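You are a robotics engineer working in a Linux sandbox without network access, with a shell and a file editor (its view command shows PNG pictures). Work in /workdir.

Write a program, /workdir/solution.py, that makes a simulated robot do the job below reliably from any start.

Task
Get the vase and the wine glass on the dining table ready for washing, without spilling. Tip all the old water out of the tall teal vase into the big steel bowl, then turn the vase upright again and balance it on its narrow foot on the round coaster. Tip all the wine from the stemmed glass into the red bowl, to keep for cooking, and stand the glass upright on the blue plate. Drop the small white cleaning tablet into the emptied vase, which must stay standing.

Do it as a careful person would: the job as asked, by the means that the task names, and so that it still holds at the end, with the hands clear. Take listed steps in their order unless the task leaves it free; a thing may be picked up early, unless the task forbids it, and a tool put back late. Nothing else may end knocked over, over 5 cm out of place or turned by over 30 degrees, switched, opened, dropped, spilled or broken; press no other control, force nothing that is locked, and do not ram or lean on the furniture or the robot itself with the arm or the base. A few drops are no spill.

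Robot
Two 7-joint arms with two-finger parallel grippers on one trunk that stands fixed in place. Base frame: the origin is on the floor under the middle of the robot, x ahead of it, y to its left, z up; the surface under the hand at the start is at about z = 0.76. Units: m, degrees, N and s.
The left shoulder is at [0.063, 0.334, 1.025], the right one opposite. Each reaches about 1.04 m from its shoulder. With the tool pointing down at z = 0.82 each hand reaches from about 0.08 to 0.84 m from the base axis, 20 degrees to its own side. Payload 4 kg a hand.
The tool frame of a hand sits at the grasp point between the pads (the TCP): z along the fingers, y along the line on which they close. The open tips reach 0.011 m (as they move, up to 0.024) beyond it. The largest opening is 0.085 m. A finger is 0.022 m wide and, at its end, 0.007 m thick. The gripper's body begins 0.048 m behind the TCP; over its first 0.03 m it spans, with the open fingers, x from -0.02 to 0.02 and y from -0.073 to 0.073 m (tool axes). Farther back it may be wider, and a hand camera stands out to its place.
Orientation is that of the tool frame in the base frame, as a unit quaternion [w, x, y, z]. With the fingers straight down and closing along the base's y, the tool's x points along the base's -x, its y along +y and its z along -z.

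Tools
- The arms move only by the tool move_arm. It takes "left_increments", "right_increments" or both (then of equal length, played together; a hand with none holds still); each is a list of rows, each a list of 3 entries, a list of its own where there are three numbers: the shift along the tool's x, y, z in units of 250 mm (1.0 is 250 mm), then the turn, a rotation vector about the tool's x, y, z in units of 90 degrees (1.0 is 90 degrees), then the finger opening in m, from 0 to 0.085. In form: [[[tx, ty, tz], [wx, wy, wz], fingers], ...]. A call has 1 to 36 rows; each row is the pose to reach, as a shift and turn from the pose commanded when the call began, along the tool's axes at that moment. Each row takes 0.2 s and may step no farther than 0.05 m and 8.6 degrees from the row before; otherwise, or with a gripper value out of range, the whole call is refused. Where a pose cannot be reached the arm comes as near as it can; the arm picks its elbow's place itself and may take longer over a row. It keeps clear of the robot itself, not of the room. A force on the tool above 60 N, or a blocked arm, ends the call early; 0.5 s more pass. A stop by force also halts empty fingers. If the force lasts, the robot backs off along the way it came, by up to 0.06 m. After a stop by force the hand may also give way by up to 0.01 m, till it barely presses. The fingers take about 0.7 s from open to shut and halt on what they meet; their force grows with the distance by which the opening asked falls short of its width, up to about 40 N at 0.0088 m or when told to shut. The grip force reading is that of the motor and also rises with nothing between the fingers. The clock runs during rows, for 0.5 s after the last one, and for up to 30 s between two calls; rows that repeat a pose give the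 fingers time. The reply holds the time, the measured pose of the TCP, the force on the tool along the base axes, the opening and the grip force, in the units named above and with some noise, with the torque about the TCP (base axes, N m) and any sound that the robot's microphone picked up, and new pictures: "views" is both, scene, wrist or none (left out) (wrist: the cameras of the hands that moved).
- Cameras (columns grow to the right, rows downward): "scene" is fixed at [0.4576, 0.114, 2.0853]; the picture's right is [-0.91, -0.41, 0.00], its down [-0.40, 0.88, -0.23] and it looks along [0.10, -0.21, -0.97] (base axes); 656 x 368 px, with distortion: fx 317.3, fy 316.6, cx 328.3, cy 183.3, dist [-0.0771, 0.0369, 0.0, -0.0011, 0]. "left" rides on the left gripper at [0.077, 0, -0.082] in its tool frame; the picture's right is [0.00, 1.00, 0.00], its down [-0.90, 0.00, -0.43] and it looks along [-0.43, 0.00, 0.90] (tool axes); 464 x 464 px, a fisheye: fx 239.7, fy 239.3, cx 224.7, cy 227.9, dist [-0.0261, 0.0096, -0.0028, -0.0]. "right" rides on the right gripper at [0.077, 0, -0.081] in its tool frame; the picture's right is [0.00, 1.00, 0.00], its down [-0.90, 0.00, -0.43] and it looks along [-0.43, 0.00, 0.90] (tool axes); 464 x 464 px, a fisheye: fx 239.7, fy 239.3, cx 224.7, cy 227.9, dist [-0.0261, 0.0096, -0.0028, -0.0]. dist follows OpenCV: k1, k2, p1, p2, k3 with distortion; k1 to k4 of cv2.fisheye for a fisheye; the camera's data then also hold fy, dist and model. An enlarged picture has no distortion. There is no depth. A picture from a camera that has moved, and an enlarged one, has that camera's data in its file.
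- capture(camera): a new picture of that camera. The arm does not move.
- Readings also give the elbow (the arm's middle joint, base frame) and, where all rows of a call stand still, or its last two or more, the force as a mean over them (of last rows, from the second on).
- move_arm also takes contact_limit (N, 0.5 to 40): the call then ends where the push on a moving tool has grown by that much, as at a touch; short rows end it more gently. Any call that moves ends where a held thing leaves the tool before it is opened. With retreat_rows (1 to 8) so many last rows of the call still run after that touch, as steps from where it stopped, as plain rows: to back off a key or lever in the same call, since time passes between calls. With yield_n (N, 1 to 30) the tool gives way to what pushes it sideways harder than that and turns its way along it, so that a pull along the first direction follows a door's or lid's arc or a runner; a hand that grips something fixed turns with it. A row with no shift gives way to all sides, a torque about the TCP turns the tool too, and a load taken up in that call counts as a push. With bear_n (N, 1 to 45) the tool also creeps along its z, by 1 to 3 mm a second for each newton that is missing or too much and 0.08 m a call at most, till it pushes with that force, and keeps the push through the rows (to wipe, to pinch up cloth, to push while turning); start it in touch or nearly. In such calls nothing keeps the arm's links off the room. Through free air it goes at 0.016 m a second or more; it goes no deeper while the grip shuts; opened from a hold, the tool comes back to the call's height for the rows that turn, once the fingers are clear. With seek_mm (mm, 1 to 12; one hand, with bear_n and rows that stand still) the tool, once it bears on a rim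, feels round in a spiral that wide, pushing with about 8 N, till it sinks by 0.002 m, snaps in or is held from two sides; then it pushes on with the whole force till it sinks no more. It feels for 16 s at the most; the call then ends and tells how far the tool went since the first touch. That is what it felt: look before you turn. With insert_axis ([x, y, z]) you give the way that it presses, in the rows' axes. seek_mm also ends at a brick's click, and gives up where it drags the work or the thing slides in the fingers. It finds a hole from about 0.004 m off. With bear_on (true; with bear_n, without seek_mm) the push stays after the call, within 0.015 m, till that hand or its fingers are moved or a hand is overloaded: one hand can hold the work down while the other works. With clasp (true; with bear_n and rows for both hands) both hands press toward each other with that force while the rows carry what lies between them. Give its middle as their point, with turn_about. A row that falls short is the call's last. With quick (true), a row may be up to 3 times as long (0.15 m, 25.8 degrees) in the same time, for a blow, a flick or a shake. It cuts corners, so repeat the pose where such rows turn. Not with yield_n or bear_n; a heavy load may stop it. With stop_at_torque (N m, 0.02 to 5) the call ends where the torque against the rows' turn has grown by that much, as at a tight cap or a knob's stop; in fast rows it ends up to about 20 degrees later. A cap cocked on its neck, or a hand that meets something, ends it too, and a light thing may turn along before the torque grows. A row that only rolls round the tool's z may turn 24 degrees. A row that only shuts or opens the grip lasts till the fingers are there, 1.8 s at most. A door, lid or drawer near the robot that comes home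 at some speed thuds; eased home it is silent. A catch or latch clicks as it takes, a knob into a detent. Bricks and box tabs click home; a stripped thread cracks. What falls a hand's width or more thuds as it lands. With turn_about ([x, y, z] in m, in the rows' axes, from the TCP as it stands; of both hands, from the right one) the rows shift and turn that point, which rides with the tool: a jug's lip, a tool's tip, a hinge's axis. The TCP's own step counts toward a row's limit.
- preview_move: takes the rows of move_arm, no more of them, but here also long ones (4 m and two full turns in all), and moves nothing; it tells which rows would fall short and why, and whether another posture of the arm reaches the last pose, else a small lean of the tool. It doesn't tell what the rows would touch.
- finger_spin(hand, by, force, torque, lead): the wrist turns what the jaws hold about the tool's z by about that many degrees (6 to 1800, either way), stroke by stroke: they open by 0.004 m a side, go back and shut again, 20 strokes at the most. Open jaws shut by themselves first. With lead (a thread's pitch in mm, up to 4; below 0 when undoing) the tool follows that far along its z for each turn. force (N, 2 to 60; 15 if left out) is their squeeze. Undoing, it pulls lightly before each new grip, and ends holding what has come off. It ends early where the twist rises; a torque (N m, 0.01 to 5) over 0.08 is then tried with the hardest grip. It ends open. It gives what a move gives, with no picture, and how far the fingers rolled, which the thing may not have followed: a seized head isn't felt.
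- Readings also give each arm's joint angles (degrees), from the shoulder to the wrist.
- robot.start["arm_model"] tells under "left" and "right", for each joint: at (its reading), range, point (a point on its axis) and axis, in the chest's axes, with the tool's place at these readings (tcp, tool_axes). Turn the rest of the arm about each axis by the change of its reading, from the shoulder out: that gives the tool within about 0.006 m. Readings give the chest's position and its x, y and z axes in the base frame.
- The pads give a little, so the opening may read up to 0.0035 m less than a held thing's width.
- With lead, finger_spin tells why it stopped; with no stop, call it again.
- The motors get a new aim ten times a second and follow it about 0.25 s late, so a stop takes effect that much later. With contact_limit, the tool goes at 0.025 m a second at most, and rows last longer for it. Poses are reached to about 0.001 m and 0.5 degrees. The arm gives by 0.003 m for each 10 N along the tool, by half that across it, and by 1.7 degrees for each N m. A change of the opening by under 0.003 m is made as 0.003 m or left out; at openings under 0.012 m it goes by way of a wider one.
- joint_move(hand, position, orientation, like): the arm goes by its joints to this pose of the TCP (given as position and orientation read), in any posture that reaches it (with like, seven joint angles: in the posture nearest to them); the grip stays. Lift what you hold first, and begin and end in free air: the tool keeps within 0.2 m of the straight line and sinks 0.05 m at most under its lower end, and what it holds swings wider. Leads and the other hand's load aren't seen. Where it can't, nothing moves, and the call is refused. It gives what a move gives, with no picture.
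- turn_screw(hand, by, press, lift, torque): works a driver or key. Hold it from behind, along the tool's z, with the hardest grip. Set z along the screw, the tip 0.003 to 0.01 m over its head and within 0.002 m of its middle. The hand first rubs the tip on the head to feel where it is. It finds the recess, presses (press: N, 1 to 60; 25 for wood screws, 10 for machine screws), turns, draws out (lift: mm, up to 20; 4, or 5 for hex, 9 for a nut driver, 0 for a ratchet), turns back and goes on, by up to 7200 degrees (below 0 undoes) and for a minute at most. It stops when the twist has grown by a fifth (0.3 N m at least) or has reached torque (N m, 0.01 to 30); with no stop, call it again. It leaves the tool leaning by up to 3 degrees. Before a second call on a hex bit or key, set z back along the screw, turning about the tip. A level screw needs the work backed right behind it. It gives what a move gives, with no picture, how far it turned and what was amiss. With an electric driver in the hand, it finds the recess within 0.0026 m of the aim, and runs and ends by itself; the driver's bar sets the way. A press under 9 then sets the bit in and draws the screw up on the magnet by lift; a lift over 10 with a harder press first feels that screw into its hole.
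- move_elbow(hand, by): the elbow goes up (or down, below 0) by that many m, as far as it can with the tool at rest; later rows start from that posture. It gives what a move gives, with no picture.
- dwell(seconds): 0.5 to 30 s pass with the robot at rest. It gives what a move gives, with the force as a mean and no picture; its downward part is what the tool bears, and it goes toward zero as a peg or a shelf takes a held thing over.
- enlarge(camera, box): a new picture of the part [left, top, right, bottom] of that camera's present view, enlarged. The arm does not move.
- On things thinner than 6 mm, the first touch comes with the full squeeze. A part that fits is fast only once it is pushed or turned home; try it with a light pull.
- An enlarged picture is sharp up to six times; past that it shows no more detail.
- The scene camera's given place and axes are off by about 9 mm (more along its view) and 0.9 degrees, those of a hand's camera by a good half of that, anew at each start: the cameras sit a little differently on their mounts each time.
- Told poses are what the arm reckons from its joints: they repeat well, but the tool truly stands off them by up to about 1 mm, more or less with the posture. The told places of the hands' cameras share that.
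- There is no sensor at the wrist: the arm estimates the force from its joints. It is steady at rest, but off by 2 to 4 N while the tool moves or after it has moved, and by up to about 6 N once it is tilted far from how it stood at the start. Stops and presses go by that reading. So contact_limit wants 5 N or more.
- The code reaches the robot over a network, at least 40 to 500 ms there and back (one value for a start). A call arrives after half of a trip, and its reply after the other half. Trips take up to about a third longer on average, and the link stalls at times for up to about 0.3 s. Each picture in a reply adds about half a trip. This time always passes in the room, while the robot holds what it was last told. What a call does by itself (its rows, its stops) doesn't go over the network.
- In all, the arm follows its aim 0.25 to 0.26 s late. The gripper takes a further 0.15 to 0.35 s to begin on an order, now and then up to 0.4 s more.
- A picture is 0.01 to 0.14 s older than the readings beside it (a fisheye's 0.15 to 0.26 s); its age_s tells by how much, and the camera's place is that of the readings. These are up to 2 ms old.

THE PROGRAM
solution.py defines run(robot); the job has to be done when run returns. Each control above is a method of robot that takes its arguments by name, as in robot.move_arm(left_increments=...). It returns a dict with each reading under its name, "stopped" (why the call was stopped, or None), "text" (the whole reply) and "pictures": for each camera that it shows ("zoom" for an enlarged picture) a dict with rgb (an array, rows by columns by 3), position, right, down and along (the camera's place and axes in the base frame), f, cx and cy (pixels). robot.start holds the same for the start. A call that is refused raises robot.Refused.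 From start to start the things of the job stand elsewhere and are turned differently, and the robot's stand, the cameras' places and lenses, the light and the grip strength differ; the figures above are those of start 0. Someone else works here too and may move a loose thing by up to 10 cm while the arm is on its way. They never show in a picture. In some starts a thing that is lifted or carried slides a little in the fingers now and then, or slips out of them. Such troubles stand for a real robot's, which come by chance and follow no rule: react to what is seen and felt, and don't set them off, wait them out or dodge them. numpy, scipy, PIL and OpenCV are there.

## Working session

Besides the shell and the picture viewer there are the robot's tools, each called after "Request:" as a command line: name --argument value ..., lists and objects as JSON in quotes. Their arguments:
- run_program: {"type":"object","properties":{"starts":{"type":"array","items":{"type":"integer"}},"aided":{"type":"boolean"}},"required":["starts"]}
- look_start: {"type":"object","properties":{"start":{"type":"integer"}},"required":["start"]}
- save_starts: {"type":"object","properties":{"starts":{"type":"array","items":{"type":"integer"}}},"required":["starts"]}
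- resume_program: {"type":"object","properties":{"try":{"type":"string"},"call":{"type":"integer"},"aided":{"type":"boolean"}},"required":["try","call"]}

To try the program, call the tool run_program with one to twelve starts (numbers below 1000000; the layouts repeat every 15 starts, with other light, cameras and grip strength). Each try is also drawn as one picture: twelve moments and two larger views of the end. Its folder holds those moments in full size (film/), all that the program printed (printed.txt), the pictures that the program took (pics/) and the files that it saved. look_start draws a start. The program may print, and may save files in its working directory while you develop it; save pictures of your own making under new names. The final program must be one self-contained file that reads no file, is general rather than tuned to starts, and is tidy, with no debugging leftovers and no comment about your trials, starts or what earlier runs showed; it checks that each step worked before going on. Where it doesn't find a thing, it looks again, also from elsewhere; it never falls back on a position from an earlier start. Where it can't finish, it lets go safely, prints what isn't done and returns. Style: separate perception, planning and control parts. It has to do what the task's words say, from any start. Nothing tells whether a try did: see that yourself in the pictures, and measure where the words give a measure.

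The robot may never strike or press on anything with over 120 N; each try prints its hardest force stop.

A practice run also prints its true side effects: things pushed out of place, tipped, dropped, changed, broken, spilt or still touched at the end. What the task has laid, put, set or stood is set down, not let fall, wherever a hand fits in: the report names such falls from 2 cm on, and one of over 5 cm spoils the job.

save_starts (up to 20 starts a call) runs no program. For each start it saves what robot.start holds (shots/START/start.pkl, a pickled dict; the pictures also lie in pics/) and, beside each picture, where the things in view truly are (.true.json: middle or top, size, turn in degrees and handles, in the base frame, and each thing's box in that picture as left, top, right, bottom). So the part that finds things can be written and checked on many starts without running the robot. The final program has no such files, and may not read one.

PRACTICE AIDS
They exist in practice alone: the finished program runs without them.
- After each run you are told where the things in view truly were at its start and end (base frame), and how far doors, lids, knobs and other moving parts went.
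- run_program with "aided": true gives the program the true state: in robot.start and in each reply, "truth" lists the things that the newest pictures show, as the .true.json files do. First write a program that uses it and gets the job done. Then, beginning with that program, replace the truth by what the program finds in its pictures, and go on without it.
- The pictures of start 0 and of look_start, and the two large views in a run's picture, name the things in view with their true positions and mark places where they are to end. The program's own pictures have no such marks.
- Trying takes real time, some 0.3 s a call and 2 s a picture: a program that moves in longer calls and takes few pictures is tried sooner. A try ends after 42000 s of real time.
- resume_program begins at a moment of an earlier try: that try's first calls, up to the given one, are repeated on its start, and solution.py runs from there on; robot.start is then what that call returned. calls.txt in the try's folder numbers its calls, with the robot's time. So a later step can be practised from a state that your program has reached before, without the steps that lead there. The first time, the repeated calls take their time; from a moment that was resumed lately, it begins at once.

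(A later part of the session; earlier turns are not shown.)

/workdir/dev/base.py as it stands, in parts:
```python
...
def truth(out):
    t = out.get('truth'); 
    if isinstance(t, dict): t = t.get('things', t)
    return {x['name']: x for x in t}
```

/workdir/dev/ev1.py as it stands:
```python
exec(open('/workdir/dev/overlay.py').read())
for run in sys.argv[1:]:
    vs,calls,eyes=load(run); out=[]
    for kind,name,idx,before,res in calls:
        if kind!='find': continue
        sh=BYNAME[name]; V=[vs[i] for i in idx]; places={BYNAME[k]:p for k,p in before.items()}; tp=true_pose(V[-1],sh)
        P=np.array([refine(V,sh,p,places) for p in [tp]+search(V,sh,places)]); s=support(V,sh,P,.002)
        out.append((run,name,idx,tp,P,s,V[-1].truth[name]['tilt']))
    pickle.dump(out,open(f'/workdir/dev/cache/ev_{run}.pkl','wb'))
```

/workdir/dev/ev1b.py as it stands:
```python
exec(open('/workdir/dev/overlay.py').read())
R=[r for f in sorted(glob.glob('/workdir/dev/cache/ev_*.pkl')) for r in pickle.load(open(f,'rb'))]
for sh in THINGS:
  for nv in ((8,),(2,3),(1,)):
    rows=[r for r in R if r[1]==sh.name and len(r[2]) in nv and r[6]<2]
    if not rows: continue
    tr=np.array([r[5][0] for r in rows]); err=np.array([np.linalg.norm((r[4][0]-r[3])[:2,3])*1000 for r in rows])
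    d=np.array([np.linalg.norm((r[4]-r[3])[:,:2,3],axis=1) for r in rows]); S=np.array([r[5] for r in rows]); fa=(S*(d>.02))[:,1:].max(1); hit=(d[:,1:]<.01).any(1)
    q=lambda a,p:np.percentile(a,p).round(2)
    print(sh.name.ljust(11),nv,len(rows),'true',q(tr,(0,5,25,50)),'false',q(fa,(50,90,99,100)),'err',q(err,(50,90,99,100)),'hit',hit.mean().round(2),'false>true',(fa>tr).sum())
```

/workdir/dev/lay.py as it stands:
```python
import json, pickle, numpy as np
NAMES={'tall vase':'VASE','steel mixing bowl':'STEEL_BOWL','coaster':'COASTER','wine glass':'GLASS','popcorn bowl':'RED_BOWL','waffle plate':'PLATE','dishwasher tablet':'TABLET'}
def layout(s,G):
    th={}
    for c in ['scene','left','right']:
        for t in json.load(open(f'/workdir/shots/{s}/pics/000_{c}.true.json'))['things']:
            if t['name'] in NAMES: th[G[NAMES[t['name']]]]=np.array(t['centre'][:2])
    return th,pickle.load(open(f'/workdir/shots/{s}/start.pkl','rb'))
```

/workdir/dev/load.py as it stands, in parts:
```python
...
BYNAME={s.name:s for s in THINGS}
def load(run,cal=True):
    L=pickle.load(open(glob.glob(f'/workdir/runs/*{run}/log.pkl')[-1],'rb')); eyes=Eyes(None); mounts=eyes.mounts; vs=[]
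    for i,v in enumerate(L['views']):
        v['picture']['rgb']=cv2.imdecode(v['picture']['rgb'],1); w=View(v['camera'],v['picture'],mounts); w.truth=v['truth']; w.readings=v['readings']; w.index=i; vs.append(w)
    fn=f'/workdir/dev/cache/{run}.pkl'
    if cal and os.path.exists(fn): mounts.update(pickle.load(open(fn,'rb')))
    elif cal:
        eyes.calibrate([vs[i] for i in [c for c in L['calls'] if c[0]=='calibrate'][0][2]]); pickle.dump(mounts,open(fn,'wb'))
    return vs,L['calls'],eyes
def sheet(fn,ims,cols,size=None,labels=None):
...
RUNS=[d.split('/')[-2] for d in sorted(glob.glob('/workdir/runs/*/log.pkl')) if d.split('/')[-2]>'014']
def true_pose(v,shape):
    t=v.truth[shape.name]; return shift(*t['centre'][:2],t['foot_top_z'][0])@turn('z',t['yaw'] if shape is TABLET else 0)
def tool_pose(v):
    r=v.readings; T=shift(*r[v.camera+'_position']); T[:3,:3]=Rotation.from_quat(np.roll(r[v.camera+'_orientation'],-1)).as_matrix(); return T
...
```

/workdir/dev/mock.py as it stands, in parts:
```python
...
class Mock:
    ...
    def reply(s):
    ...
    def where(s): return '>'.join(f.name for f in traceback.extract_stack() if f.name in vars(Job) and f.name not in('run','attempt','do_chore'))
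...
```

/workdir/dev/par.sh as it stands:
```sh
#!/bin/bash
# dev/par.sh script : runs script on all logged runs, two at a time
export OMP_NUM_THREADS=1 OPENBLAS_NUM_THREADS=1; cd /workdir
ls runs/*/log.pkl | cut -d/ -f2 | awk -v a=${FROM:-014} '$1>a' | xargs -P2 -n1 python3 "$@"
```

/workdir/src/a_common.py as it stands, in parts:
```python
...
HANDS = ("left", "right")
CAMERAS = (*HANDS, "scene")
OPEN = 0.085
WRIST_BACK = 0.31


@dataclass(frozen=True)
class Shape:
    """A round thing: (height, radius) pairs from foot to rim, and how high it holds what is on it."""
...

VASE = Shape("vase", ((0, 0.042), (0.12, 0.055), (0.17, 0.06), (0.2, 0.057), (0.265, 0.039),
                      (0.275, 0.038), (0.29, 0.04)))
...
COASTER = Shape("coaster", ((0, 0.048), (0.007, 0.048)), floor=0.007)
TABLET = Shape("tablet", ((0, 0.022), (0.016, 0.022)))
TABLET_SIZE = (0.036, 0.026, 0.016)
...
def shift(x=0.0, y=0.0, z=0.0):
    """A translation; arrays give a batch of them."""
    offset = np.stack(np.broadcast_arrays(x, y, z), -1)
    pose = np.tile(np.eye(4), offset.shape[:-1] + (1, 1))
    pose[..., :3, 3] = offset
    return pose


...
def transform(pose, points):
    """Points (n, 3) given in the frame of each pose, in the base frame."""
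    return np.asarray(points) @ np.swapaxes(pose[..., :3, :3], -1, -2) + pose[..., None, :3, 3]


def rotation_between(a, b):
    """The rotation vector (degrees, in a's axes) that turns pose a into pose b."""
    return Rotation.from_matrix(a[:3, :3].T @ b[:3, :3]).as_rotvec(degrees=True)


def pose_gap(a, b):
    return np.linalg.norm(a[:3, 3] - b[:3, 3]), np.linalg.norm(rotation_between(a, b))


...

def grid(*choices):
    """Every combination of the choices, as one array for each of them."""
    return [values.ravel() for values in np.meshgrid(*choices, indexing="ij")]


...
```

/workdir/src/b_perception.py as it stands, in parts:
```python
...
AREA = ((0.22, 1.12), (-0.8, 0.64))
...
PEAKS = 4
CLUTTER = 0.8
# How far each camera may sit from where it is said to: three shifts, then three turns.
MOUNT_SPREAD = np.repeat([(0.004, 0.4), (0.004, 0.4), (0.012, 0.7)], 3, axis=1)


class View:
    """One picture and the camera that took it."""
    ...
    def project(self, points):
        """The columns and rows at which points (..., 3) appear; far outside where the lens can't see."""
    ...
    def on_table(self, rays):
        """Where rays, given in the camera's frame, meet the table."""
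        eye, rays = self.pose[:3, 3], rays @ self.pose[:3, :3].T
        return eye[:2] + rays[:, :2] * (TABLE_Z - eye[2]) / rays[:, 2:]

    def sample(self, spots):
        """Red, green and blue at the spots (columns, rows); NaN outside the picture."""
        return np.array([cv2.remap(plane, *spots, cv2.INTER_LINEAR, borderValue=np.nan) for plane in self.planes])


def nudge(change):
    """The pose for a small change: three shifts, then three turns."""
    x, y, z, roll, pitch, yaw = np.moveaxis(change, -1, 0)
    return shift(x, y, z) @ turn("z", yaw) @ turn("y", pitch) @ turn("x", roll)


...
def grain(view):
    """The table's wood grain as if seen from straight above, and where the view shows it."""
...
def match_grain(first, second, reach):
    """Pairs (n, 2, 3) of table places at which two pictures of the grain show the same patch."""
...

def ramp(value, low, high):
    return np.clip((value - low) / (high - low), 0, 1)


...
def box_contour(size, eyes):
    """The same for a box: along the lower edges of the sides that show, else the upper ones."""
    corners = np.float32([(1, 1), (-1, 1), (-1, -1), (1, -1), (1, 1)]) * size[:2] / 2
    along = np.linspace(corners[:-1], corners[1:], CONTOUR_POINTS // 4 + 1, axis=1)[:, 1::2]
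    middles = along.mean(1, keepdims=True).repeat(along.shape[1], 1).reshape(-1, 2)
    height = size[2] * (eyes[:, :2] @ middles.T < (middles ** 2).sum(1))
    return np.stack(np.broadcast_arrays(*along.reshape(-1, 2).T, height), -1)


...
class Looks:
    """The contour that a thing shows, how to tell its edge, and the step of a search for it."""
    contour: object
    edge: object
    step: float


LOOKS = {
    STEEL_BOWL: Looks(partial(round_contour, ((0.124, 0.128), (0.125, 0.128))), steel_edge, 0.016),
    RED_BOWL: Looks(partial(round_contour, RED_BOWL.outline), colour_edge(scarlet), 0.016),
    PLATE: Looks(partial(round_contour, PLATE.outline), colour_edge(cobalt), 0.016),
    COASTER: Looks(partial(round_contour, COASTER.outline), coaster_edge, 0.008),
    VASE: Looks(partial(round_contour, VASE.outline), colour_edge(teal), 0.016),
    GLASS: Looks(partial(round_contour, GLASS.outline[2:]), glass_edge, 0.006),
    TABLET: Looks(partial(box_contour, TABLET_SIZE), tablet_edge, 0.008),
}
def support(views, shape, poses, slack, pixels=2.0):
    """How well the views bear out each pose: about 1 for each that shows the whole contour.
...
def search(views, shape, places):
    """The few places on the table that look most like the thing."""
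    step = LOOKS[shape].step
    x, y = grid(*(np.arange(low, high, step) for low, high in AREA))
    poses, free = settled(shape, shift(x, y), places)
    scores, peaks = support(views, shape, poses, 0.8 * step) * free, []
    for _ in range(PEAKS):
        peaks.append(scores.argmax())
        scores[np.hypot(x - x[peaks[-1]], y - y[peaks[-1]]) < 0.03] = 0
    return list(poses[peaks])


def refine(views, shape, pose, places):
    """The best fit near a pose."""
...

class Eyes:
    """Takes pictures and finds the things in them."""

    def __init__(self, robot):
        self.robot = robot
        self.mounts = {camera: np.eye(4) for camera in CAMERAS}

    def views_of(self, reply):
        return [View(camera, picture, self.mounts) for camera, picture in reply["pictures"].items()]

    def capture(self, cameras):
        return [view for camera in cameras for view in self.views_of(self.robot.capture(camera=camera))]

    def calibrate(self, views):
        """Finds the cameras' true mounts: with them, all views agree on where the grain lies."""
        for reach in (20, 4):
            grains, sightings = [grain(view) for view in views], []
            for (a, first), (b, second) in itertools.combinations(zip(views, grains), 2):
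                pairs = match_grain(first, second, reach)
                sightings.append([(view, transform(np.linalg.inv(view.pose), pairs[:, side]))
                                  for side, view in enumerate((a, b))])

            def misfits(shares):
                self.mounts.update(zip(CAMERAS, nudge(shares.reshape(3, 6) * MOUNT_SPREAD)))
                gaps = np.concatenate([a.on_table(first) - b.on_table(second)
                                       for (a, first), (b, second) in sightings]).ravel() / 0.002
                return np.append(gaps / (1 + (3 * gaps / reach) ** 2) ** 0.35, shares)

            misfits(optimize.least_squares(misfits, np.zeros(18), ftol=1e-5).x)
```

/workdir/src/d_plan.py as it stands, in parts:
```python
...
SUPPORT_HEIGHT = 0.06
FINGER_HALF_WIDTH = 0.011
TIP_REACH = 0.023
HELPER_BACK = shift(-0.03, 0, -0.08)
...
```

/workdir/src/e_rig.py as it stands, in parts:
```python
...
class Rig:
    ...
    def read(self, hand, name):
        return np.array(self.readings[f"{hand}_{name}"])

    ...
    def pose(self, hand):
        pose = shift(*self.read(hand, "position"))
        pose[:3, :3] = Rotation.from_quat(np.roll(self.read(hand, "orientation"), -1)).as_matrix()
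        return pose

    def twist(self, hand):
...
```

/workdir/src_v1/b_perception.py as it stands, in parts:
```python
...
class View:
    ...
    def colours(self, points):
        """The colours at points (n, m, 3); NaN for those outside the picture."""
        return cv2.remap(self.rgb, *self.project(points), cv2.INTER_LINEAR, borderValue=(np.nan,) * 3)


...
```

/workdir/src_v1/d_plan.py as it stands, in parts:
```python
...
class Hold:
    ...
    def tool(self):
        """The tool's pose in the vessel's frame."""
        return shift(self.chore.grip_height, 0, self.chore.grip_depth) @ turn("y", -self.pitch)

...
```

```bash
cd /workdir && python3 - <<'E'
a=open('/workdir/src/a_common.py').read()
old=a[a.index('VASE = Shape'):a.index('TABLET = Shape')]
new='''VASE = Shape("vase", ((0, 0.041), (0.12, 0.054), (0.17, 0.0585), (0.2, 0.0565), (0.262, 0.0385),
                      (0.275, 0.037), (0.289, 0.0392)))
GLASS = Shape("wine glass", ((0, 0.033), (0.008, 0.005), (0.078, 0.005), (0.093, 0.022),
                             (0.125, 0.036), (0.189, 0.03)))
STEEL_BOWL = Shape("steel bowl", ((0, 0.055), (0.05, 0.105), (0.122, 0.127), (0.123, 0.127)))
RED_BOWL = Shape("red bowl", ((0, 0.05), (0.035, 0.086), (0.09, 0.1035)))
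PLATE = Shape("blue plate", ((0, 0.06), (0.024, 0.0995)), floor=0.005)
COASTER = Shape("coaster", ((0, 0.048), (0.006, 0.048)), floor=0.007)
'''
open('/workdir/src/a_common.py','w').write(a.replace(old,new))
s=open('/workdir/src/b_perception.py').read()
s=s.replace('((0.124, 0.128), (0.125, 0.128))','STEEL_BOWL.outline[2:]')
s=s.replace('height = size[2] * (eyes[:, :2] @ middles.T < (middles ** 2).sum(1))','height = size[2] * np.where(eyes[:, :2] @ middles.T < (middles ** 2).sum(1), 0.95, 0.25)')
s=s.replace('return np.stack(np.broadcast_arrays(*along.reshape(-1, 2).T, height), -1)','return np.stack(np.broadcast_arrays(*along.reshape(-1, 2).T, height), -1).astype(np.float32)')
s=s.replace('''    x, y = grid(*(np.arange(low, high, step) for low, high in AREA))
''','''    x, y = grid(*(np.arange(low, high, step) for low, high in AREA))
    if shape in places:
        near = np.hypot(x - places[shape][0, 3], y - places[shape][1, 3]) < 0.14
        x, y = x[near], y[near]
''')
open('/workdir/src/b_perception.py','w').write(s)
E
dev/par.sh dev/ev1.py; python3 dev/ev1b.py
cat > dev/ev1d.py <<'E'
exec(open('/workdir/dev/overlay.py').read())
rows={}
for f in sorted(glob.glob('/workdir/dev/cache/ev_*.pkl')):
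    R=pickle.load(open(f,'rb')); vs,calls,eyes=load(R[0][0])
    for r in R:
        if len(r[2])==1 and r[6]<2:
            T=tool_pose(vs[r[2][0]]); e=(r[4][0]-r[3])[:3,3]*1000; lat=T[:3,1]; fw=np.cross([0,0,1],lat)
            ya=(rotation_between(r[3],r[4][0])[2]+90)%180-90
            rows.setdefault((r[1],r[0]),[]).append(f'{r[2][0]}:({e@lat:4.1f},{e@fw:4.1f}{f",{ya:.0f}" if r[1]=="tablet" else ""}) {r[5][0]:.2f}')
for k in sorted(rows): print(k[0][:4],k[1][9:].ljust(2),*rows[k])
E
python3 dev/ev1d.py
```

```text
steel bowl  (8,) 10 true [3.93 4.21 4.75 5.02] false [0.   0.1  0.12 0.12] err [3.93 4.51 4.92 4.97] hit 1.0 false>true 0
steel bowl  (2, 3) 147 true [0.11 0.5  1.38 1.74] false [0.   0.04 0.09 0.24] err [3.79 5.18 6.77 7.1 ] hit 1.0 false>true 0
red bowl    (8,) 10 true [3.67 4.03 4.84 5.42] false [0.   0.03 0.09 0.09] err [1.63 2.54 2.71 2.73] hit 1.0 false>true 0
red bowl    (2, 3) 146 true [0.06 0.76 1.41 1.83] false [0.   0.08 0.26 0.38] err [1.84 2.74 3.65 3.67] hit 1.0 false>true 0
blue plate  (8,) 10 true [5.45 5.46 5.6  6.36] false [0.05 0.17 0.2  0.21] err [1.87 2.63 2.95 2.99] hit 1.0 false>true 0
blue plate  (2, 3) 137 true [0.3  0.48 0.97 1.51] false [0.03 0.11 0.19 0.22] err [ 2.66  4.85  7.22 10.18] hit 0.99 false>true 0
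coaster     (8,) 10 true [2.83 2.98 3.52 4.02] false [0.84 1.15 1.44 1.48] err [0.67 1.45 1.6  1.61] hit 1.0 false>true 0
coaster     (2, 3) 137 true [0.   0.   0.   0.02] false [0.13 0.23 0.3  0.34] err [ 3.09  5.64  9.98 11.79] hit 0.28 false>true 102
vase        (8,) 10 true [2.04 2.13 2.33 2.51] false [0.03 0.19 0.23 0.23] err [1.35 2.06 3.07 3.18] hit 1.0 false>true 0
vase        (2, 3) 116 true [0.33 0.59 0.83 1.02] false [0.03 0.11 0.24 0.43] err [1.58 2.59 7.45 7.6 ] hit 1.0 false>true 0
vase        (1,) 60 true [0.   0.06 0.14 0.16] false [0.01 0.02 0.05 0.05] err [1.63 3.38 5.57 7.47] hit 1.0 false>true 1
wine glass  (8,) 10 true [3.52 3.63 4.18 4.49] false [0.45 0.59 0.72 0.73] err [0.98 1.38 1.4  1.4 ] hit 1.0 false>true 0
wine glass  (2, 3) 100 true [0.04 0.25 0.59 0.8 ] false [0.17 0.24 0.29 0.32] err [1.1  2.65 3.88 4.67] hit 0.97 false>true 5
wine glass  (1,) 32 true [0.08 0.15 0.23 0.25] false [0.04 0.08 0.13 0.14] err [2.29 6.32 8.04 8.1 ] hit 1.0 false>true 0
tablet      (8,) 10 true [3.11 3.54 4.54 5.57] false [0.36 0.87 1.08 1.1 ] err [1.12 2.83 3.06 3.08] hit 1.0 false>true 0
tablet      (2, 3) 137 true [0.   0.57 1.15 1.49] false [0.07 0.23 0.32 0.46] err [ 1.31  2.45  5.82 10.25] hit 0.99 false>true 1
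tablet      (1,) 22 true [0.42 0.52 0.69 0.82] false [0.05 0.14 0.16 0.17] err [1.48 2.33 2.83 2.87] hit 1.0 false>true 0
tabl 12 57:( 0.0,-0.9,0) 1.00 58:(-0.0,-1.9,0) 0.78
tabl 40 57:( 1.3,-0.9,0) 1.00 58:( 1.2, 0.4,0) 0.81
tabl 0  57:( 1.2, 1.2,0) 0.69 58:( 1.4, 1.8,0) 0.42 73:( 1.2, 0.5,0) 0.66 74:( 1.0, 1.6,0) 0.52
tabl 1  68:( 0.2,-0.6,0) 0.86 69:( 0.4,-1.1,0) 0.76
tabl 13 57:( 2.0,-0.9,0) 1.00 58:( 2.1,-1.0,0) 0.97
tabl 2  57:( 2.5,-1.4,0) 0.89 58:( 2.5,-0.9,0) 0.99
tabl 3  57:( 0.8,-0.3,0) 0.82 58:( 1.4, 0.4,0) 0.70
tabl 4  74:( 0.1,-1.0,0) 1.00 75:( 0.2,-1.8,0) 0.88
tabl 5  92:( 0.9, 0.4,0) 0.71 93:( 0.7, 1.4,0) 0.53
tabl 6  74:( 1.1, 0.1,0) 0.99 75:( 1.3,-0.0,0) 0.62
vase 12 10:( 1.4, 0.9) 0.14 11:(-0.4,-0.0) 0.17 12:( 1.1,-2.9) 0.25 61:( 0.8,-0.6) 0.09 62:(-1.2, 0.4) 0.02
vase 40 10:( 1.5,-2.4) 0.29 11:( 2.0,-1.4) 0.19 12:( 0.9,-2.4) 0.14 61:( 1.2,-1.2) 0.12 62:( 1.3,-2.1) 0.06
vase 0  10:(-0.2, 3.5) 0.26 11:( 1.8, 3.1) 0.25 12:( 1.9, 2.0) 0.15 64:( 1.1,-0.2) 0.16 77:( 1.2, 0.2) 0.15 78:( 0.6,-0.4) 0.09
vase 1  10:( 0.7, 0.7) 0.22 11:( 0.8,-0.4) 0.16 12:( 0.8,-0.9) 0.15 72:( 0.3, 1.1) 0.09 73:(-0.6,-3.5) 0.05
vase 13 10:( 1.1, 0.0) 0.31 11:( 2.4, 1.3) 0.19 12:( 1.9,-0.2) 0.07 61:( 2.0,-1.0) 0.12 62:( 1.3,-1.3) 0.16
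vase 2  10:( 1.0,-0.4) 0.14 11:( 1.6,-0.7) 0.10 12:( 2.6,-0.1) 0.09 61:(-1.3,-2.2) 0.06 62:( 7.4, 1.1) 0.00
vase 3  10:( 0.8,-0.8) 0.18 11:( 0.5,-1.1) 0.15 12:( 1.2,-1.0) 0.18 61:( 1.6,-1.1) 0.15 62:( 0.9,-2.1) 0.17
vase 4  10:( 0.6, 0.4) 0.20 11:( 1.2, 0.7) 0.16 12:( 2.4, 0.9) 0.18 35:(-0.8,-0.4) 0.19 36:(-1.0,-1.3) 0.14 37:(-0.2,-1.3) 0.15 78:(-0.7,-0.7) 0.11 79:(-1.1,-0.8) 0.43
vase 5  10:( 1.7,-0.4) 0.36 11:( 1.2,-1.0) 0.29 12:( 0.2, 0.4) 0.17 21:( 1.7,-0.3) 0.35 22:( 1.7,-0.3) 0.29 23:( 1.3, 0.3) 0.18 96:( 0.5,-0.5) 0.13 97:( 0.8,-0.8) 0.41
vase 6  10:(-0.1,-2.2) 0.27 11:(-0.3, 1.1) 0.29 12:( 0.6, 1.7) 0.19 35:( 2.1, 3.7) 0.33 36:( 2.3, 2.4) 0.32 37:( 3.1, 2.9) 0.16 78:( 0.6,-0.5) 0.18 79:( 0.8,-1.1) 0.49
wine 12 32:( 1.7,-6.4) 0.38 33:( 0.7,-8.1) 0.25 34:( 1.0,-4.7) 0.25
wine 40 32:(-0.6,-1.8) 0.35 33:(-0.1,-1.9) 0.42 34:( 1.0,-3.9) 0.25
wine 0  32:( 0.9,-2.9) 0.39 33:( 1.4,-2.0) 0.40 34:( 1.3,-1.0) 0.32
wine 1  32:( 3.0,-7.3) 0.22 33:( 4.1,-3.0) 0.23 34:( 4.6,-3.4) 0.18 45:(-1.0,-3.2) 0.22
wine 13 32:(-0.7,-2.1) 0.25 33:(-0.5,-1.5) 0.23 34:(-1.7, 0.2) 0.13
wine 2  32:(-0.2, 0.4) 0.45 33:(-0.1, 0.4) 0.33 34:( 0.1,-0.8) 0.23
wine 3  32:( 2.0,-6.0) 0.24 33:( 1.6,-4.8) 0.28 34:( 2.0,-2.8) 0.23
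wine 4  49:( 2.3, 2.3) 0.18 50:( 2.2, 0.3) 0.29 51:( 1.5,-1.5) 0.17
wine 5  43:( 0.4, 0.6) 0.46 44:( 1.7,-0.1) 0.47 45:( 1.6,-0.2) 0.21 56:( 3.0, 5.5) 0.08
wine 6  49:( 0.7,-5.5) 0.35 50:( 0.9,-0.5) 0.57 51:( 1.1,-0.8) 0.29
```

```bash
cd /workdir && cat > dev/fing.py <<'E'
exec(open('/workdir/dev/overlay.py').read())
ims=[];lab=[]
for run in RUNS:
    vs,calls,eyes=load(run); out=[]
    for cam in HANDS:
        V=[v for v in vs[:8] if v.camera==cam]; ys=np.arange(-.06,.06,.00025); zs=np.arange(.02,-.04,-.00025)
        P=np.stack(np.broadcast_arrays(-.011,ys,zs[:,None]),-1)
        im=np.mean([v.colours(transform(tool_pose(v),P)) for v in V],0); g=im[(zs<0)&(zs>-.015)][...,0].mean(0); d=np.gradient(ndimage.gaussian_filter1d(g,2))
        a,b=ys[d.argmax()],ys[d.argmin()]; out.append(f'{cam} mid {(a+b)*500:.1f} w {(b-a)*1000:.1f} mount {(eyes.mounts[cam][:3,3]*1000).round(1)} {rotation_between(np.eye(4),eyes.mounts[cam]).round(2)}')
        ims.append(im); lab.append(run+cam)
    print(run,*out)
sheet('/workdir/dev/s1.png',ims[:8],4,None,lab)
E
python3 dev/fing.py
```

```text
014_start12 left mid 0.8 w 84.0 mount [ 0.1 -2.2  2.4] [0.   0.39 0.09] right mid 0.8 w 84.0 mount [-0.8  4.7  1.8] [ 0.14 -0.09  0.75]
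014_start40 left mid 1.8 w 84.0 mount [2.8 4.5 7.6] [-0.73 -0.07  0.21] right mid 1.4 w 84.3 mount [ 1.4  2.3 -2.3] [0.02 0.07 0.43]
015_start0 left mid 1.1 w 84.3 mount [-2.9  3.8  6.9] [ 0.29  0.06 -0.21] right mid 1.4 w 83.8 mount [ 0.7  5.4 -9.8] [0.23 0.27 0.84]
015_start1 left mid -50.2 w -17.0 mount [ 3.8  7.4 -7.2] [-0.03 -0.44  0.06] right mid 2.4 w 84.8 mount [ 6.2  7.2 -6.3] [ 0.46  0.23 -0.01]
015_start13 left mid 1.5 w 85.0 mount [ 4.7  5.4 -0.3] [-0.15 -0.02 -0.3 ] right mid 1.4 w 84.8 mount [ 3.1  4.7 -7.4] [-0.01 -0.39 -0.27]
015_start2 left mid 1.9 w 84.3 mount [0.2 1.3 5.8] [-0.44  0.32 -0.07] right mid 1.0 w 84.5 mount [-3.6  4.2 -9.2] [ 0.02  0.08 -0.29]
015_start3 left mid 1.4 w 84.3 mount [3.1 4.2 2.8] [ 0.47 -0.09  0.04] right mid 1.9 w 84.3 mount [0.5 3.1 5.5] [-0.19  0.13 -0.1 ]
015_start4 left mid 0.8 w 85.0 mount [ 0.4  6.8 -1.2] [-0.48  0.01 -0.6 ] right mid 1.3 w 84.0 mount [1.2 1.5 6.2] [ 0.6  -0.05  0.19]
015_start5 left mid 1.3 w 84.0 mount [-4.4  8.6 -0.6] [-0.09 -0.36 -0.08] right mid 2.0 w 84.0 mount [ 4.8 -4.2  2.6] [-0.2   0.2  -0.12]
015_start6 left mid 1.3 w 84.0 mount [-0.8  6.  -3.2] [-0.14 -0.3  -0.01] right mid 1.0 w 84.0 mount [-1.2 -2.1  4.1] [-0.34  0.44  0.39]
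```

View /workdir/dev/s1.png

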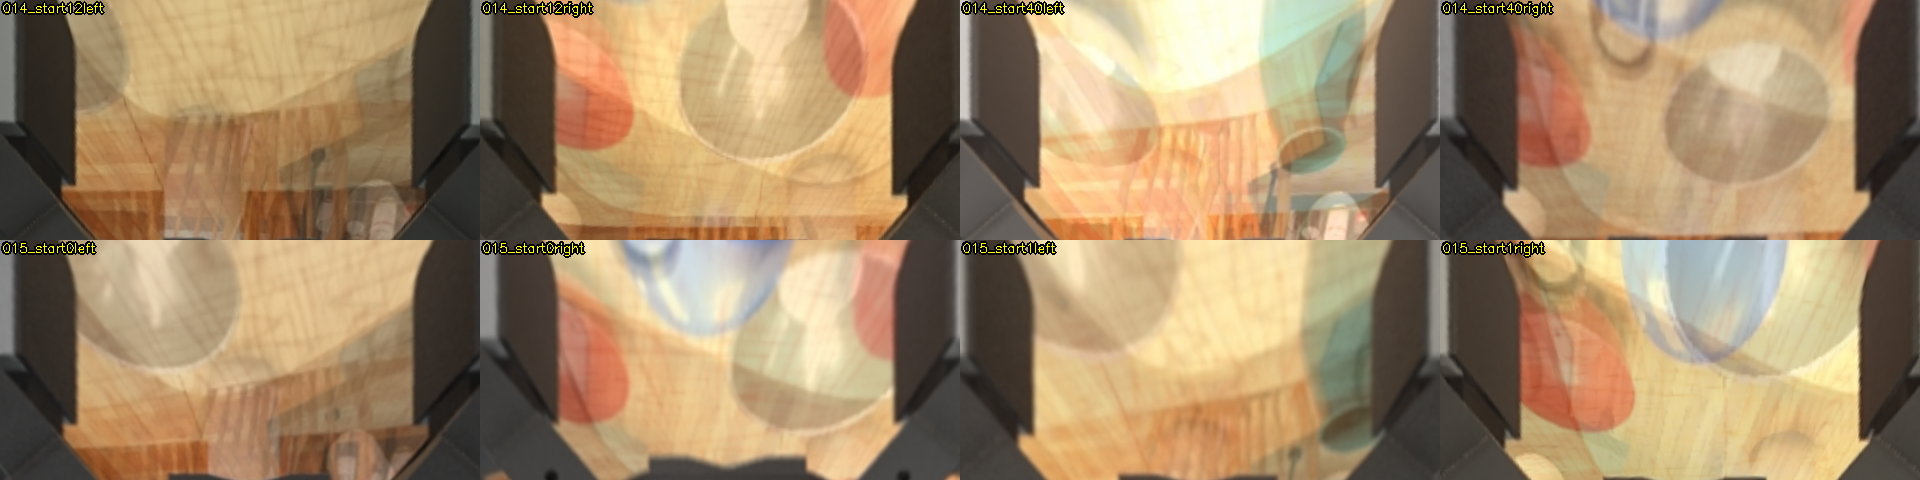

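```bash
cd /workdir && python3 - <<'E'
a=open('/workdir/src/a_common.py').read()
a=a.replace('''def grid(*choices):''','''def tool_pose(readings, hand):
    pose = shift(*readings[f"{hand}_position"])
    pose[:3, :3] = Rotation.from_quat(np.roll(readings[f"{hand}_orientation"], -1)).as_matrix()
    return pose


def grid(*choices):''')
a=a.replace('WRIST_BACK = 0.31\n','WRIST_BACK = 0.31\nFINGER_HALF_WIDTH = 0.011\n')
open('/workdir/src/a_common.py','w').write(a)
d=open('/workdir/src/d_plan.py').read().replace('FINGER_HALF_WIDTH = 0.011\n','',1); open('/workdir/src/d_plan.py','w').write(d)
e=open('/workdir/src/e_rig.py').read()
e=e.replace('''        pose = shift(*self.read(hand, "position"))
        pose[:3, :3] = Rotation.from_quat(np.roll(self.read(hand, "orientation"), -1)).as_matrix()
        return pose
''','''        return tool_pose(self.readings, hand)
'''); open('/workdir/src/e_rig.py','w').write(e)
s=open('/workdir/src/b_perception.py').read()
s=s.replace('''def ramp(''','''def pad_rays(views, lens):
    """Where a hand's camera sees the edges of its open pads, in its own frame."""
    spans = OPEN / 2 + np.arange(-0.008, 0.008, 0.0002)
    points = np.stack(np.broadcast_arrays(-FINGER_HALF_WIDTH, [spans, -spans], -0.012), -1)
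    points = transform(np.linalg.inv(lens @ views[0].mounts[views[0].camera]), points)
    brightness = sum(view.sample(view.project(transform(view.pose, points))).sum(0) for view in views)
    return points[(0, 1), ndimage.gaussian_filter1d(brightness, 3, order=1).argmin(1)]


def ramp(''',1)
s=s[:s.index('class Eyes:')]+'''class Eyes:
    """Takes pictures and finds the things in them."""

    def __init__(self, robot):
        self.robot = robot
        self.mounts = {camera: np.eye(4) for camera in CAMERAS}
        self.lenses = {view.camera: np.linalg.inv(tool_pose(robot.start, view.camera)) @ view.pose
                       for view in self.views_of(robot.start) if view.camera in HANDS}

    def views_of(self, reply):
        return [View(camera, picture, self.mounts) for camera, picture in reply["pictures"].items()]

    def capture(self, cameras):
        return [view for camera in cameras for view in self.views_of(self.robot.capture(camera=camera))]

    def calibrate(self, views):
        """Finds the cameras' true mounts.

        With them all views agree on where the grain lies, and the pads stand evenly about the tool.
        """
        for reach, pad_tolerance in ((20, 0.01), (4, 0.0001)):
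            grains, sightings = [grain(view) for view in views], []
            for (a, first), (b, second) in itertools.combinations(zip(views, grains), 2):
                pairs = match_grain(first, second, reach)
                sightings.append([(view, transform(np.linalg.inv(view.pose), pairs[:, side]))
                                  for side, view in enumerate((a, b))])
            pads = {hand: pad_rays([view for view in views if view.camera == hand], lens)
                    for hand, lens in self.lenses.items()}

            def misfits(shares):
                self.mounts.update(zip(CAMERAS, nudge(shares.reshape(3, 6) * MOUNT_SPREAD)))
                gaps = np.concatenate([a.on_table(first) - b.on_table(second)
                                       for (a, first), (b, second) in sightings]).ravel() / 0.002
                uneven = [transform(self.lenses[hand] @ self.mounts[hand], rays)[:, 1].mean() / pad_tolerance
                          for hand, rays in pads.items()]
                return np.concatenate([gaps / (1 + (3 * gaps / reach) ** 2) ** 0.35, uneven, shares])

            misfits(optimize.least_squares(misfits, np.zeros(18), ftol=1e-5).x)

    def find(self, shape, views, places):
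        """Where the views show the thing standing, or None if they leave that open.

        A glimpse is enough to confirm the place where it was; a new place needs a clear sight.
        """
        known = [places[shape]] if shape in places else []
        poses = np.array([refine(views, shape, pose, places) for pose in known + search(views, shape, places)])
        scores = support(views, shape, poses, 0.002)
        best = poses[scores.argmax()]
        if known and scores[0] > max(GLIMPSE, 0.75 * scores.max() - LOOKS[shape].noise):
            before, now = support(views, shape, np.array([known[0], poses[0]]), 0.0005, pixels=1.0)
            return poses[0] if now > 1.25 * before + 0.02 else known[0]
        return best if scores.max() > CLEAR_SIGHT + LOOKS[shape].noise * len(views) else None
'''
s=s.replace('    step: float\n','    step: float\n    noise: float = 0.0\n').replace('coaster_edge, 0.008','coaster_edge, 0.008, 0.15').replace('glass_edge, 0.006','glass_edge, 0.006, 0.08').replace('tablet_edge, 0.008','tablet_edge, 0.008, 0.12')
s=s.replace('CLUTTER = 0.8\n','CLUTTER = 0.8\nGLIMPSE = 0.04\nCLEAR_SIGHT = 0.25\n')
open('/workdir/src/b_perception.py','w').write(s)
E
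sed -i 's/^def tool_pose(v):/def vtool(v):/' dev/load.py; sed -i 's/tool_pose(v/vtool(v/' dev/fing.py dev/ev1d.py
rm dev/cache/*
cat > dev/ev2.py <<'E'
"""replays the logged find calls in order"""
exec(open('/workdir/dev/overlay.py').read())
for run in sys.argv[1:]:
    vs,calls,eyes=load(run); out=[]; places={}; held=set(); t0=time.time()
    for kind,name,idx,before,res in calls:
        if kind=='track': held.add(name)
        if kind!='find': continue
        for n in held: places[BYNAME[n]]=before[n]
        held.discard(name)
        sh=BYNAME[name]; V=[vs[i] for i in idx]; tp=true_pose(V[-1],sh); old=places.get(sh)
        r=eyes.find(sh,V,places)
        if r is not None: places[sh]=r
        elif old is not None and pose_gap(old,tp)[0]>.1: places[sh]=tp
        out.append((run,name,idx,tp,r,support(V,sh,tp[None],.002)[0],V[-1].truth[name]['tilt'],vtool(V[0]) if len(V)==1 else None,old))
    pickle.dump(out,open(f'/workdir/dev/cache/ev2_{run}.pkl','wb')); print(run,round(time.time()-t0),end='; ')
E
cat > dev/ev2b.py <<'E'
exec(open('/workdir/dev/overlay.py').read())
R=[r for f in sorted(glob.glob('/workdir/dev/cache/ev2_*.pkl')) for r in pickle.load(open(f,'rb'))]
rows={}
for run,name,idx,tp,r,s,tilt,T,old in R:
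    if r is None: t=f'[{idx[0]}:{s:.2f}]'
    elif T is None: t=f'{np.linalg.norm((r-tp)[:2,3])*1000:.0f}'
    else: e=(r-tp)[:3,3]*1000; t=f'({e@T[:3,1]:.1f},{e@np.cross([0,0,1],T[:3,1]):.0f})'
    if r is not None and name=='tablet':
        a=(np.degrees(np.arctan2(r[1,0],r[0,0])-np.arctan2(tp[1,0],tp[0,0]))+90)%180-90
        if abs(a)>4: t+=f'/{a:.0f}'
    rows.setdefault((name,run),[]).append(t+('T' if tilt>1 else ''))
for k in sorted(rows):
    if not sys.argv[1:] or k[0][:4] in sys.argv[1:]: print(k[0][:4],k[1][9:].ljust(3),*rows[k])
E
dev/par.sh dev/ev2.py; echo; python3 dev/ev2b.py; python3 dev/fing.py | cut -c1-200
```

```text
Traceback (most recent call last):
  File "/workdir/dev/ev2.py", line 4, in <module>
    vs,calls,eyes=load(run); out=[]; places={}; held=set(); t0=time.time()
                  ~~~~^^^^^
  File "<string>", line 10, in load
  File "/workdir/src/b_perception.py", line 279, in __init__
    for view in self.views_of(robot.start) if view.camera in HANDS}
                              ^^^^^^^^^^^
AttributeError: 'NoneType' object has no attribute 'start'
Traceback (most recent call last):
  File "/workdir/dev/ev2.py", line 4, in <module>
    vs,calls,eyes=load(run); out=[]; places={}; held=set(); t0=time.time()
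                  ~~~~^^^^^
  File "<string>", line 10, in load
  File "/workdir/src/b_perception.py", line 279, in __init__
    for view in self.views_of(robot.start) if view.camera in HANDS}
                              ^^^^^^^^^^^
AttributeError: 'NoneType' object has no attribute 'start'
Traceback (most recent call last):
  File "/workdir/dev/ev2.py", line 4, in <module>
    vs,calls,eyes=load(run); out=[]; places={}; held=set(); t0=time.time()
                  ~~~~^^^^^
  File "<string>", line 10, in load
  File "/workdir/src/b_perception.py", line 279, in __init__
    for view in self.views_of(robot.start) if view.camera in HANDS}
                              ^^^^^^^^^^^
AttributeError: 'NoneType' object has no attribute 'start'
Traceback (most recent call last):
  File "/workdir/dev/ev2.py", line 4, in <module>
    vs,calls,eyes=load(run); out=[]; places={}; held=set(); t0=time.time()
                  ~~~~^^^^^
  File "<string>", line 10, in load
  File "/workdir/src/b_perception.py", line 279, in __init__
    for view in self.views_of(robot.start) if view.camera in HANDS}
                              ^^^^^^^^^^^
AttributeError: 'NoneType' object has no attribute 'start'
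Traceback (most recent call last):
  File "/workdir/dev/ev2.py", line 4, in <module>
    vs,calls,eyes=load(run); out=[]; places={}; held=set(); t0=time.time()
                  ~~~~^^^^^
  File "<string>", line 10, in load
  File "/workdir/src/b_perception.py", line 279, in __init__
    for view in self.views_of(robot.start) if view.camera in HANDS}
                              ^^^^^^^^^^^
AttributeError: 'NoneType' object has no attribute 'start'
Traceback (most recent call last):
  File "/workdir/dev/ev2.py", line 4, in <module>
    vs,calls,eyes=load(run); out=[]; places={}; held=set(); t0=time.time()
                  ~~~~^^^^^
  File "<string>", line 10, in load
  File "/workdir/src/b_perception.py", line 279, in __init__
    for view in self.views_of(robot.start) if view.camera in HANDS}
                              ^^^^^^^^^^^
AttributeError: 'NoneType' object has no attribute 'start'
Traceback (most recent call last):
  File "/workdir/dev/ev2.py", line 4, in <module>
    vs,calls,eyes=load(run); out=[]; places={}; held=set(); t0=time.time()
                  ~~~~^^^^^
  File "<string>", line 10, in load
  File "/workdir/src/b_perception.py", line 279, in __init__
    for view in self.views_of(robot.start) if view.camera in HANDS}
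                              ^^^^^^^^^^^
AttributeError: 'NoneType' object has no attribute 'start'
Traceback (most recent call last):
  File "/workdir/dev/ev2.py", line 4, in <module>
    vs,calls,eyes=load(run); out=[]; places={}; held=set(); t0=time.time()
                  ~~~~^^^^^
  File "<string>", line 10, in load
  File "/workdir/src/b_perception.py", line 279, in __init__
    for view in self.views_of(robot.start) if view.camera in HANDS}
                              ^^^^^^^^^^^
AttributeError: 'NoneType' object has no attribute 'start'
Traceback (most recent call last):
  File "/workdir/dev/ev2.py", line 4, in <module>
    vs,calls,eyes=load(run); out=[]; places={}; held=set(); t0=time.time()
                  ~~~~^^^^^
  File "<string>", line 10, in load
  File "/workdir/src/b_perception.py", line 279, in __init__
    for view in self.views_of(robot.start) if view.camera in HANDS}
                              ^^^^^^^^^^^
AttributeError: 'NoneType' object has no attribute 'start'
Traceback (most recent call last):
  File "/workdir/dev/ev2.py", line 4, in <module>
    vs,calls,eyes=load(run); out=[]; places={}; held=set(); t0=time.time()
                  ~~~~^^^^^
  File "<string>", line 10, in load
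  File "/workdir/src/b_perception.py", line 279, in __init__
    for view in self.views_of(robot.start) if view.camera in HANDS}
                              ^^^^^^^^^^^
AttributeError: 'NoneType' object has no attribute 'start'
Traceback (most recent call last):
  File "/workdir/dev/fing.py", line 4, in <module>
    vs,calls,eyes=load(run); out=[]
                  ~~~~^^^^^
  File "<string>", line 10, in load
  File "/workdir/src/b_perception.py", line 279, in __init__
    for view in self.views_of(robot.start) if view.camera in HANDS}
                              ^^^^^^^^^^^
AttributeError: 'NoneType' object has no attribute 'start'
```

```bash
cd /workdir && python3 - <<'E'
s=open('dev/load.py').read()
s=s.replace("""; eyes=Eyes(None); mounts=eyes.mounts; vs=[]
""","""; vs=[]
    for v in L['views']: v['picture']['rgb']=cv2.imdecode(v['picture']['rgb'],1)
    class R: start=dict(L['start'],pictures={v['camera']:v['picture'] for v in L['views'][:3]})
    eyes=Eyes(R); mounts=eyes.mounts
""").replace("        v['picture']['rgb']=cv2.imdecode(v['picture']['rgb'],1); w=View","        w=View")
open('dev/load.py','w').write(s)
E
dev/par.sh dev/ev2.py 2>&1 | tail -12; echo; python3 dev/ev2b.py; python3 dev/fing.py | cut -c1-200
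```

```text
014_start40 11; 014_start12 10; 015_start0 12; 015_start1 11; 015_start13 10; 015_start2 10; 015_start3 10; 015_start4 12; 015_start5 12; 015_start6 12; 
blue 12  2 2 2 2 2 2 2 2 2 10 10 1 1
blue 40  3 3 3 3 3 3 3 3 3 3 3 1 1
blue 0   3 3 3 3 3 3 3 3 3 7 7 3 3 3 3 3
blue 1   1 1 1 2 2 2 2 2 2 6 6 6 6 1 1
blue 13  2 2 2 2 2 2 2 3 3 3 3 2 2
blue 2   2 2 2 2 2 2 2 2 2 2 2 2 2
blue 3   2 2 2 2 2 2 4 4 4 4 4 1 1
blue 4   3 3 3 3 3 3 3 3 3 3 3 3 3 3 3 3 3
blue 5   2 2 2 2 2 2 2 2 2 2 2 2 2 2 2 2 2
blue 6   2 2 2 2 2 2 1 1 1 1 1 1 1 1 1 1 1
coas 12  1 1 1 5 5 [27:0.00] [35:0.01] [38:0.01] [43:0.00] [46:0.01] [49:0.01] [52:0.01] [63:0.00]
coas 40  1 1 3 3 3 [27:0.03] 1 [38:0.03] 1 [46:0.02] 1 [52:0.03] [63:0.03]
coas 0   2 5 4 4 4 [27:0.00] [35:0.00] [38:0.00] [43:0.00] [46:0.00] [49:0.00] [52:0.00] [59:0.00] [65:0.00] [68:0.00] [79:0.00]
coas 1   1 1 1 2 2 [27:0.01] 2 [38:0.03] [46:0.05] 2 2 [57:0.04] [60:0.04] [63:0.04] [74:0.03]
coas 13  1 1 1 1 1 [27:0.00] [35:0.00] [38:0.00] [43:0.00] [46:0.00] [49:0.00] [52:0.00] [63:0.00]
coas 2   0 0 0 0 0 [27:0.00] [35:0.00] [38:0.00] [43:0.00] [46:0.01] [49:0.01] 0 [63:0.04]
coas 3   0 0 0 0 0 [27:0.00] [35:0.00] [38:0.00] [43:0.00] [46:0.00] [49:0.00] [52:0.00] [63:0.00]
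coas 4   1 1 1 1 5 [27:0.00] [30:0.00] [38:0.04] 1 1 [52:0.00] [55:0.00] [60:0.00] [63:0.00] [66:0.00] 1 [80:0.08]
coas 5   0 0 0 0 0 0 0 [38:0.00] [46:0.00] [49:0.01] [57:0.00] [60:0.02] [68:0.02] [76:0.01] [84:0.03] [87:0.04] [98:0.02]
coas 6   1 1 1 1 [24:0.00] [27:0.00] [30:0.03] [38:0.03] 1 [44:0.00] [52:0.00] [55:0.00] [60:0.00] [63:0.00] [66:0.00] [69:0.00] [80:0.00]
red  12  3 3 3 3 3 3 3 3 3 3 3 3 3 3
red  40  2 2 2 2 2 2 2 2 2 2 2 2 2 2
red  0   1 1 1 1 1 1 1 1 1 1 1 1 1 1 1 1 1
red  1   2 2 2 2 2 2 2 2 2 2 2 2 2 2 2 2
red  13  0 0 0 0 0 0 0 0 0 0 0 0 0 0
red  2   2 2 2 2 2 2 2 2 2 2 2 2 2 2
red  3   1 1 1 1 1 1 1 1 1 1 1 1 1 1
red  4   1 1 1 1 1 1 1 1 1 1 1 1 1 1 1 1 1 1
red  5   1 1 1 1 1 1 1 1 1 1 1 1 1 1 1 1 1
red  6   2 2 2 2 2 2 2 2 2 2 2 2 2 2 2 2 2 2
stee 12  2 2 2 5 6 6 6 6 6 6 6 6 6 2
stee 40  3 5 5 5 5 5 5 5 5 5 5 5 5 2
stee 0   5 5 5 5 5 5 5 5 5 5 5 5 5 5 5 5 5
stee 1   4 4 4 4 4 4 4 4 4 4 4 4 4 4 4 4
stee 13  4 4 4 4 4 4 4 4 4 4 4 4 4 4
stee 2   4 5 5 5 5 5 5 5 5 5 5 5 5 5
stee 3   3 3 3 4 4 4 4 4 4 4 4 4 4 4
stee 4   3 3 3 7 3 3 3 3 3 3 3 3 3 3 3 3 3 3
stee 5   3 3 3 3 3 3 3 3 3 3 3 3 3 3 3 3 3 3
stee 6   4 4 4 5 4 4 4 3 3 3 3 3 3 3 3 3 3 3
tabl 12  3 3 3 3 3 3 3 3 3 3 3 3 0 (-0.4,-1) (-0.9,-2)
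tabl 40  0 0 0 0 0 0 0 0 0 0 0 0 1 (-0.3,-1) (-0.3,-1)
tabl 0   2 2 2 2 2 2 2 2 2 2 2 2 2 (1.1,1) (0.7,2) 2 2 1 (0.9,1) (0.2,2)
tabl 1   3 3 3 5 3/8 3/8 1 1 1 1 1 1 1 1 0 (0.0,-1) (0.0,-1)
tabl 13  1 1 1 1 1 1 1 1 1 1 1 1 1 (1.1,-1) (1.1,-1)
tabl 2   0 0 0 0 0 0 0 0 0 0 0 0 2 (1.1,-1) (1.1,-1)
tabl 3   2 [13:0.00] 2 2 2 2 2 2 2 2 2 2 1 (0.2,-1) (0.2,-1)
tabl 4   1 1 1 1 1 1 1 1 1 1 1 1 1 1 1 1 2 (-0.6,-1) (-0.6,-1)
tabl 5   1 1 1 1 1 1 1 1 1 1 1 1 1 1 1 1 1 (0.5,0) (0.1,1)
tabl 6   2 2 2 2 2 2 2 2 2 2 2 2 2 2 2 2 0 (0.2,0) (0.2,0)
vase 12  1 0 (-0.0,0) (-0.0,0) (0.8,-4) 7 7 7 7 7 7 7 2 (-1.7,1) [62:0.02] 2
vase 40  1 2 (0.2,-2) (0.2,-2) (0.2,-2) 1 1 1 1 1 1 1 1 (-0.1,-0) [62:0.03] 0
vase 0   1 1 (-0.4,4) (-0.4,4) (1.5,1) 1 1 1 1 1 1 1 1 1 (0.3,0) 0 0 0 (0.3,0) [78:0.07] 0
vase 1   3 3 (0.1,1) (0.1,1) (0.5,-1) 2 1 1 1 1 1 1 1 1 3 (-0.9,3) (-0.4,-3) 2
vase 13  1 1 (0.2,-1) (0.2,-1) (0.2,-1) 1 1 1 1 1 1 3 3 (-2.0,-2) (0.8,-1) 1
vase 2   1 1 (-0.6,1) (-0.5,1) (1.3,-1) 2 2 2 2 2 2 2 2 (2.2,0) [62:0.00] 2
vase 3   1 1 (-0.0,-1) (-0.0,-1) (-0.0,-1) 2 2 2 2 2 2 2 2 (0.6,-1) (0.6,-1) 1
vase 4   2 0 (0.3,0) (0.3,0) (1.6,1) 1 1 1 (-1.4,-0) (-1.4,-0) (-0.9,-1) 0 0 0 0 0 0 0 0 (-1.4,-1) (-1.4,-1) 2
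vase 5   1 1 (0.8,-1) (0.8,-1) (-0.0,-0) 3 1 (0.6,0) (0.6,0) (0.8,-0) 2 2 2 2 1 1 1 1 1 1 (-0.1,-1) (-0.1,-1) 1
vase 6   2 1 (-0.7,1) (-0.7,1) (0.1,2) 2 2 2 (1.7,5) (1.7,5) (1.7,5) 2 3 3 3 3 3 1 1 (0.5,0) (-0.2,-1) 1
wine 12  1 [13:0.05] 1 1 1 1 3 (1.0,-6) (0.8,-5) (0.2,-4) 1 1 1
wine 40  1 1 1 1 1 1 1 (-1.6,-1) (-1.3,-2) (-0.1,-4) 3 3 3
wine 0   1 1 1 1 1 1 1 (0.2,-3) (0.2,-3) (0.5,-1) 1 1 1 1 1 1
wine 1   1 1 1 1 1 1 4 (2.7,-3) (2.7,-3) (2.7,-3) 9T 12T (6.0,-16)T [44:0.11]T [45:0.09] 3 3 3
wine 13  0 0 0 0 0 0 1 [32:0.34] (0.0,-1) (1.3,-3) 1 1 1
wine 2   1 1 [16:0.04] [21:0.04] 1 2 0 (-0.1,0) (-0.1,0) (-0.1,0) 3 3 3
wine 3   0 0 0 0 0 0 0 (1.1,-5) (0.7,-4) (1.1,-2) 1 1 1
wine 4   1 1 1 1 1 1 1 1 1 1 1 (0.7,0) (1.4,0) (1.4,0) 2 2 2
wine 5   1 1 1 1 1 1 1 1 1 (-0.1,1) (0.7,-0) (0.7,-0) 8T 7T (-4.4,1)T (-4.4,-1)T (1.8,5) 153T 153T [65:0.00]T [66:0.03]T [67:0.01]T [68:0.01]T [71:0.00]T [73:0.00]T [74:0.02]T (3.0,0)T [76:0.01]T [79:0.01]T [81:0.00]T [82:0.02]T [83:0.01]T [84:0.01]T [87:0.01]T [98:0.01]T
wine 6   0 0 0 0 0 0 0 0 0 0 2 (0.4,-6) (0.5,-1) (0.5,-1) 2 2 2
014_start12 left mid 0.4 w 84.3 mount [-0.3 -2.4  2.2] [-0.01  0.41  0.1 ] right mid 0.3 w 84.0 mount [-1.4  4.9  1.9] [ 0.15 -0.06  0.77]
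014_start40 left mid 0.3 w 84.5 mount [1.2 4.  6.7] [-0.78  0.03  0.25] right mid 0.4 w 83.8 mount [ 0.3  2.8 -2.1] [0.05 0.13 0.48]
015_start0 left mid 0.5 w 84.5 mount [-3.6  3.5  6.6] [ 0.27  0.1  -0.17] right mid 0.5 w 83.5 mount [-0.2  5.6 -9.7] [0.25 0.31 0.88]
015_start1 left mid -50.6 w -16.8 mount [ 3.5  7.3 -7.3] [-0.04 -0.42  0.09] right mid 1.0 w 84.5 mount [ 4.8  7.4 -6.1] [0.48 0.3  0.03]
015_start13 left mid 0.4 w 85.3 mount [ 3.6  5.  -0.8] [-0.18  0.04 -0.25] right mid 0.5 w 84.5 mount [ 2.2  5.1 -7.1] [ 0.01 -0.35 -0.23]
015_start2 left mid 0.8 w 84.5 mount [-1.   1.   5.5] [-0.47  0.38 -0.03] right mid 0.3 w 84.5 mount [-4.4  4.5 -9. ] [ 0.04  0.12 -0.26]
015_start3 left mid 0.6 w 84.8 mount [2.3 3.7 2.6] [ 0.43 -0.05  0.07] right mid 0.9 w 84.3 mount [-0.5  3.4  5.6] [-0.17  0.18 -0.06]
015_start4 left mid 0.1 w 85.3 mount [-0.2  6.7 -1.4] [-0.49  0.05 -0.58] right mid 0.4 w 83.8 mount [0.3 1.7 6.5] [ 0.62 -0.    0.21]
015_start5 left mid 0.5 w 84.5 mount [-5.2  8.4 -0.9] [-0.1  -0.32 -0.05] right mid 1.1 w 83.8 mount [ 3.8 -3.9  2.8] [-0.18  0.25 -0.09]
015_start6 left mid 0.6 w 84.3 mount [-1.6  5.5 -3.4] [-0.18 -0.26  0.02] right mid 0.4 w 83.8 mount [-1.7 -1.9  4.2] [-0.32  0.46  0.41]
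```

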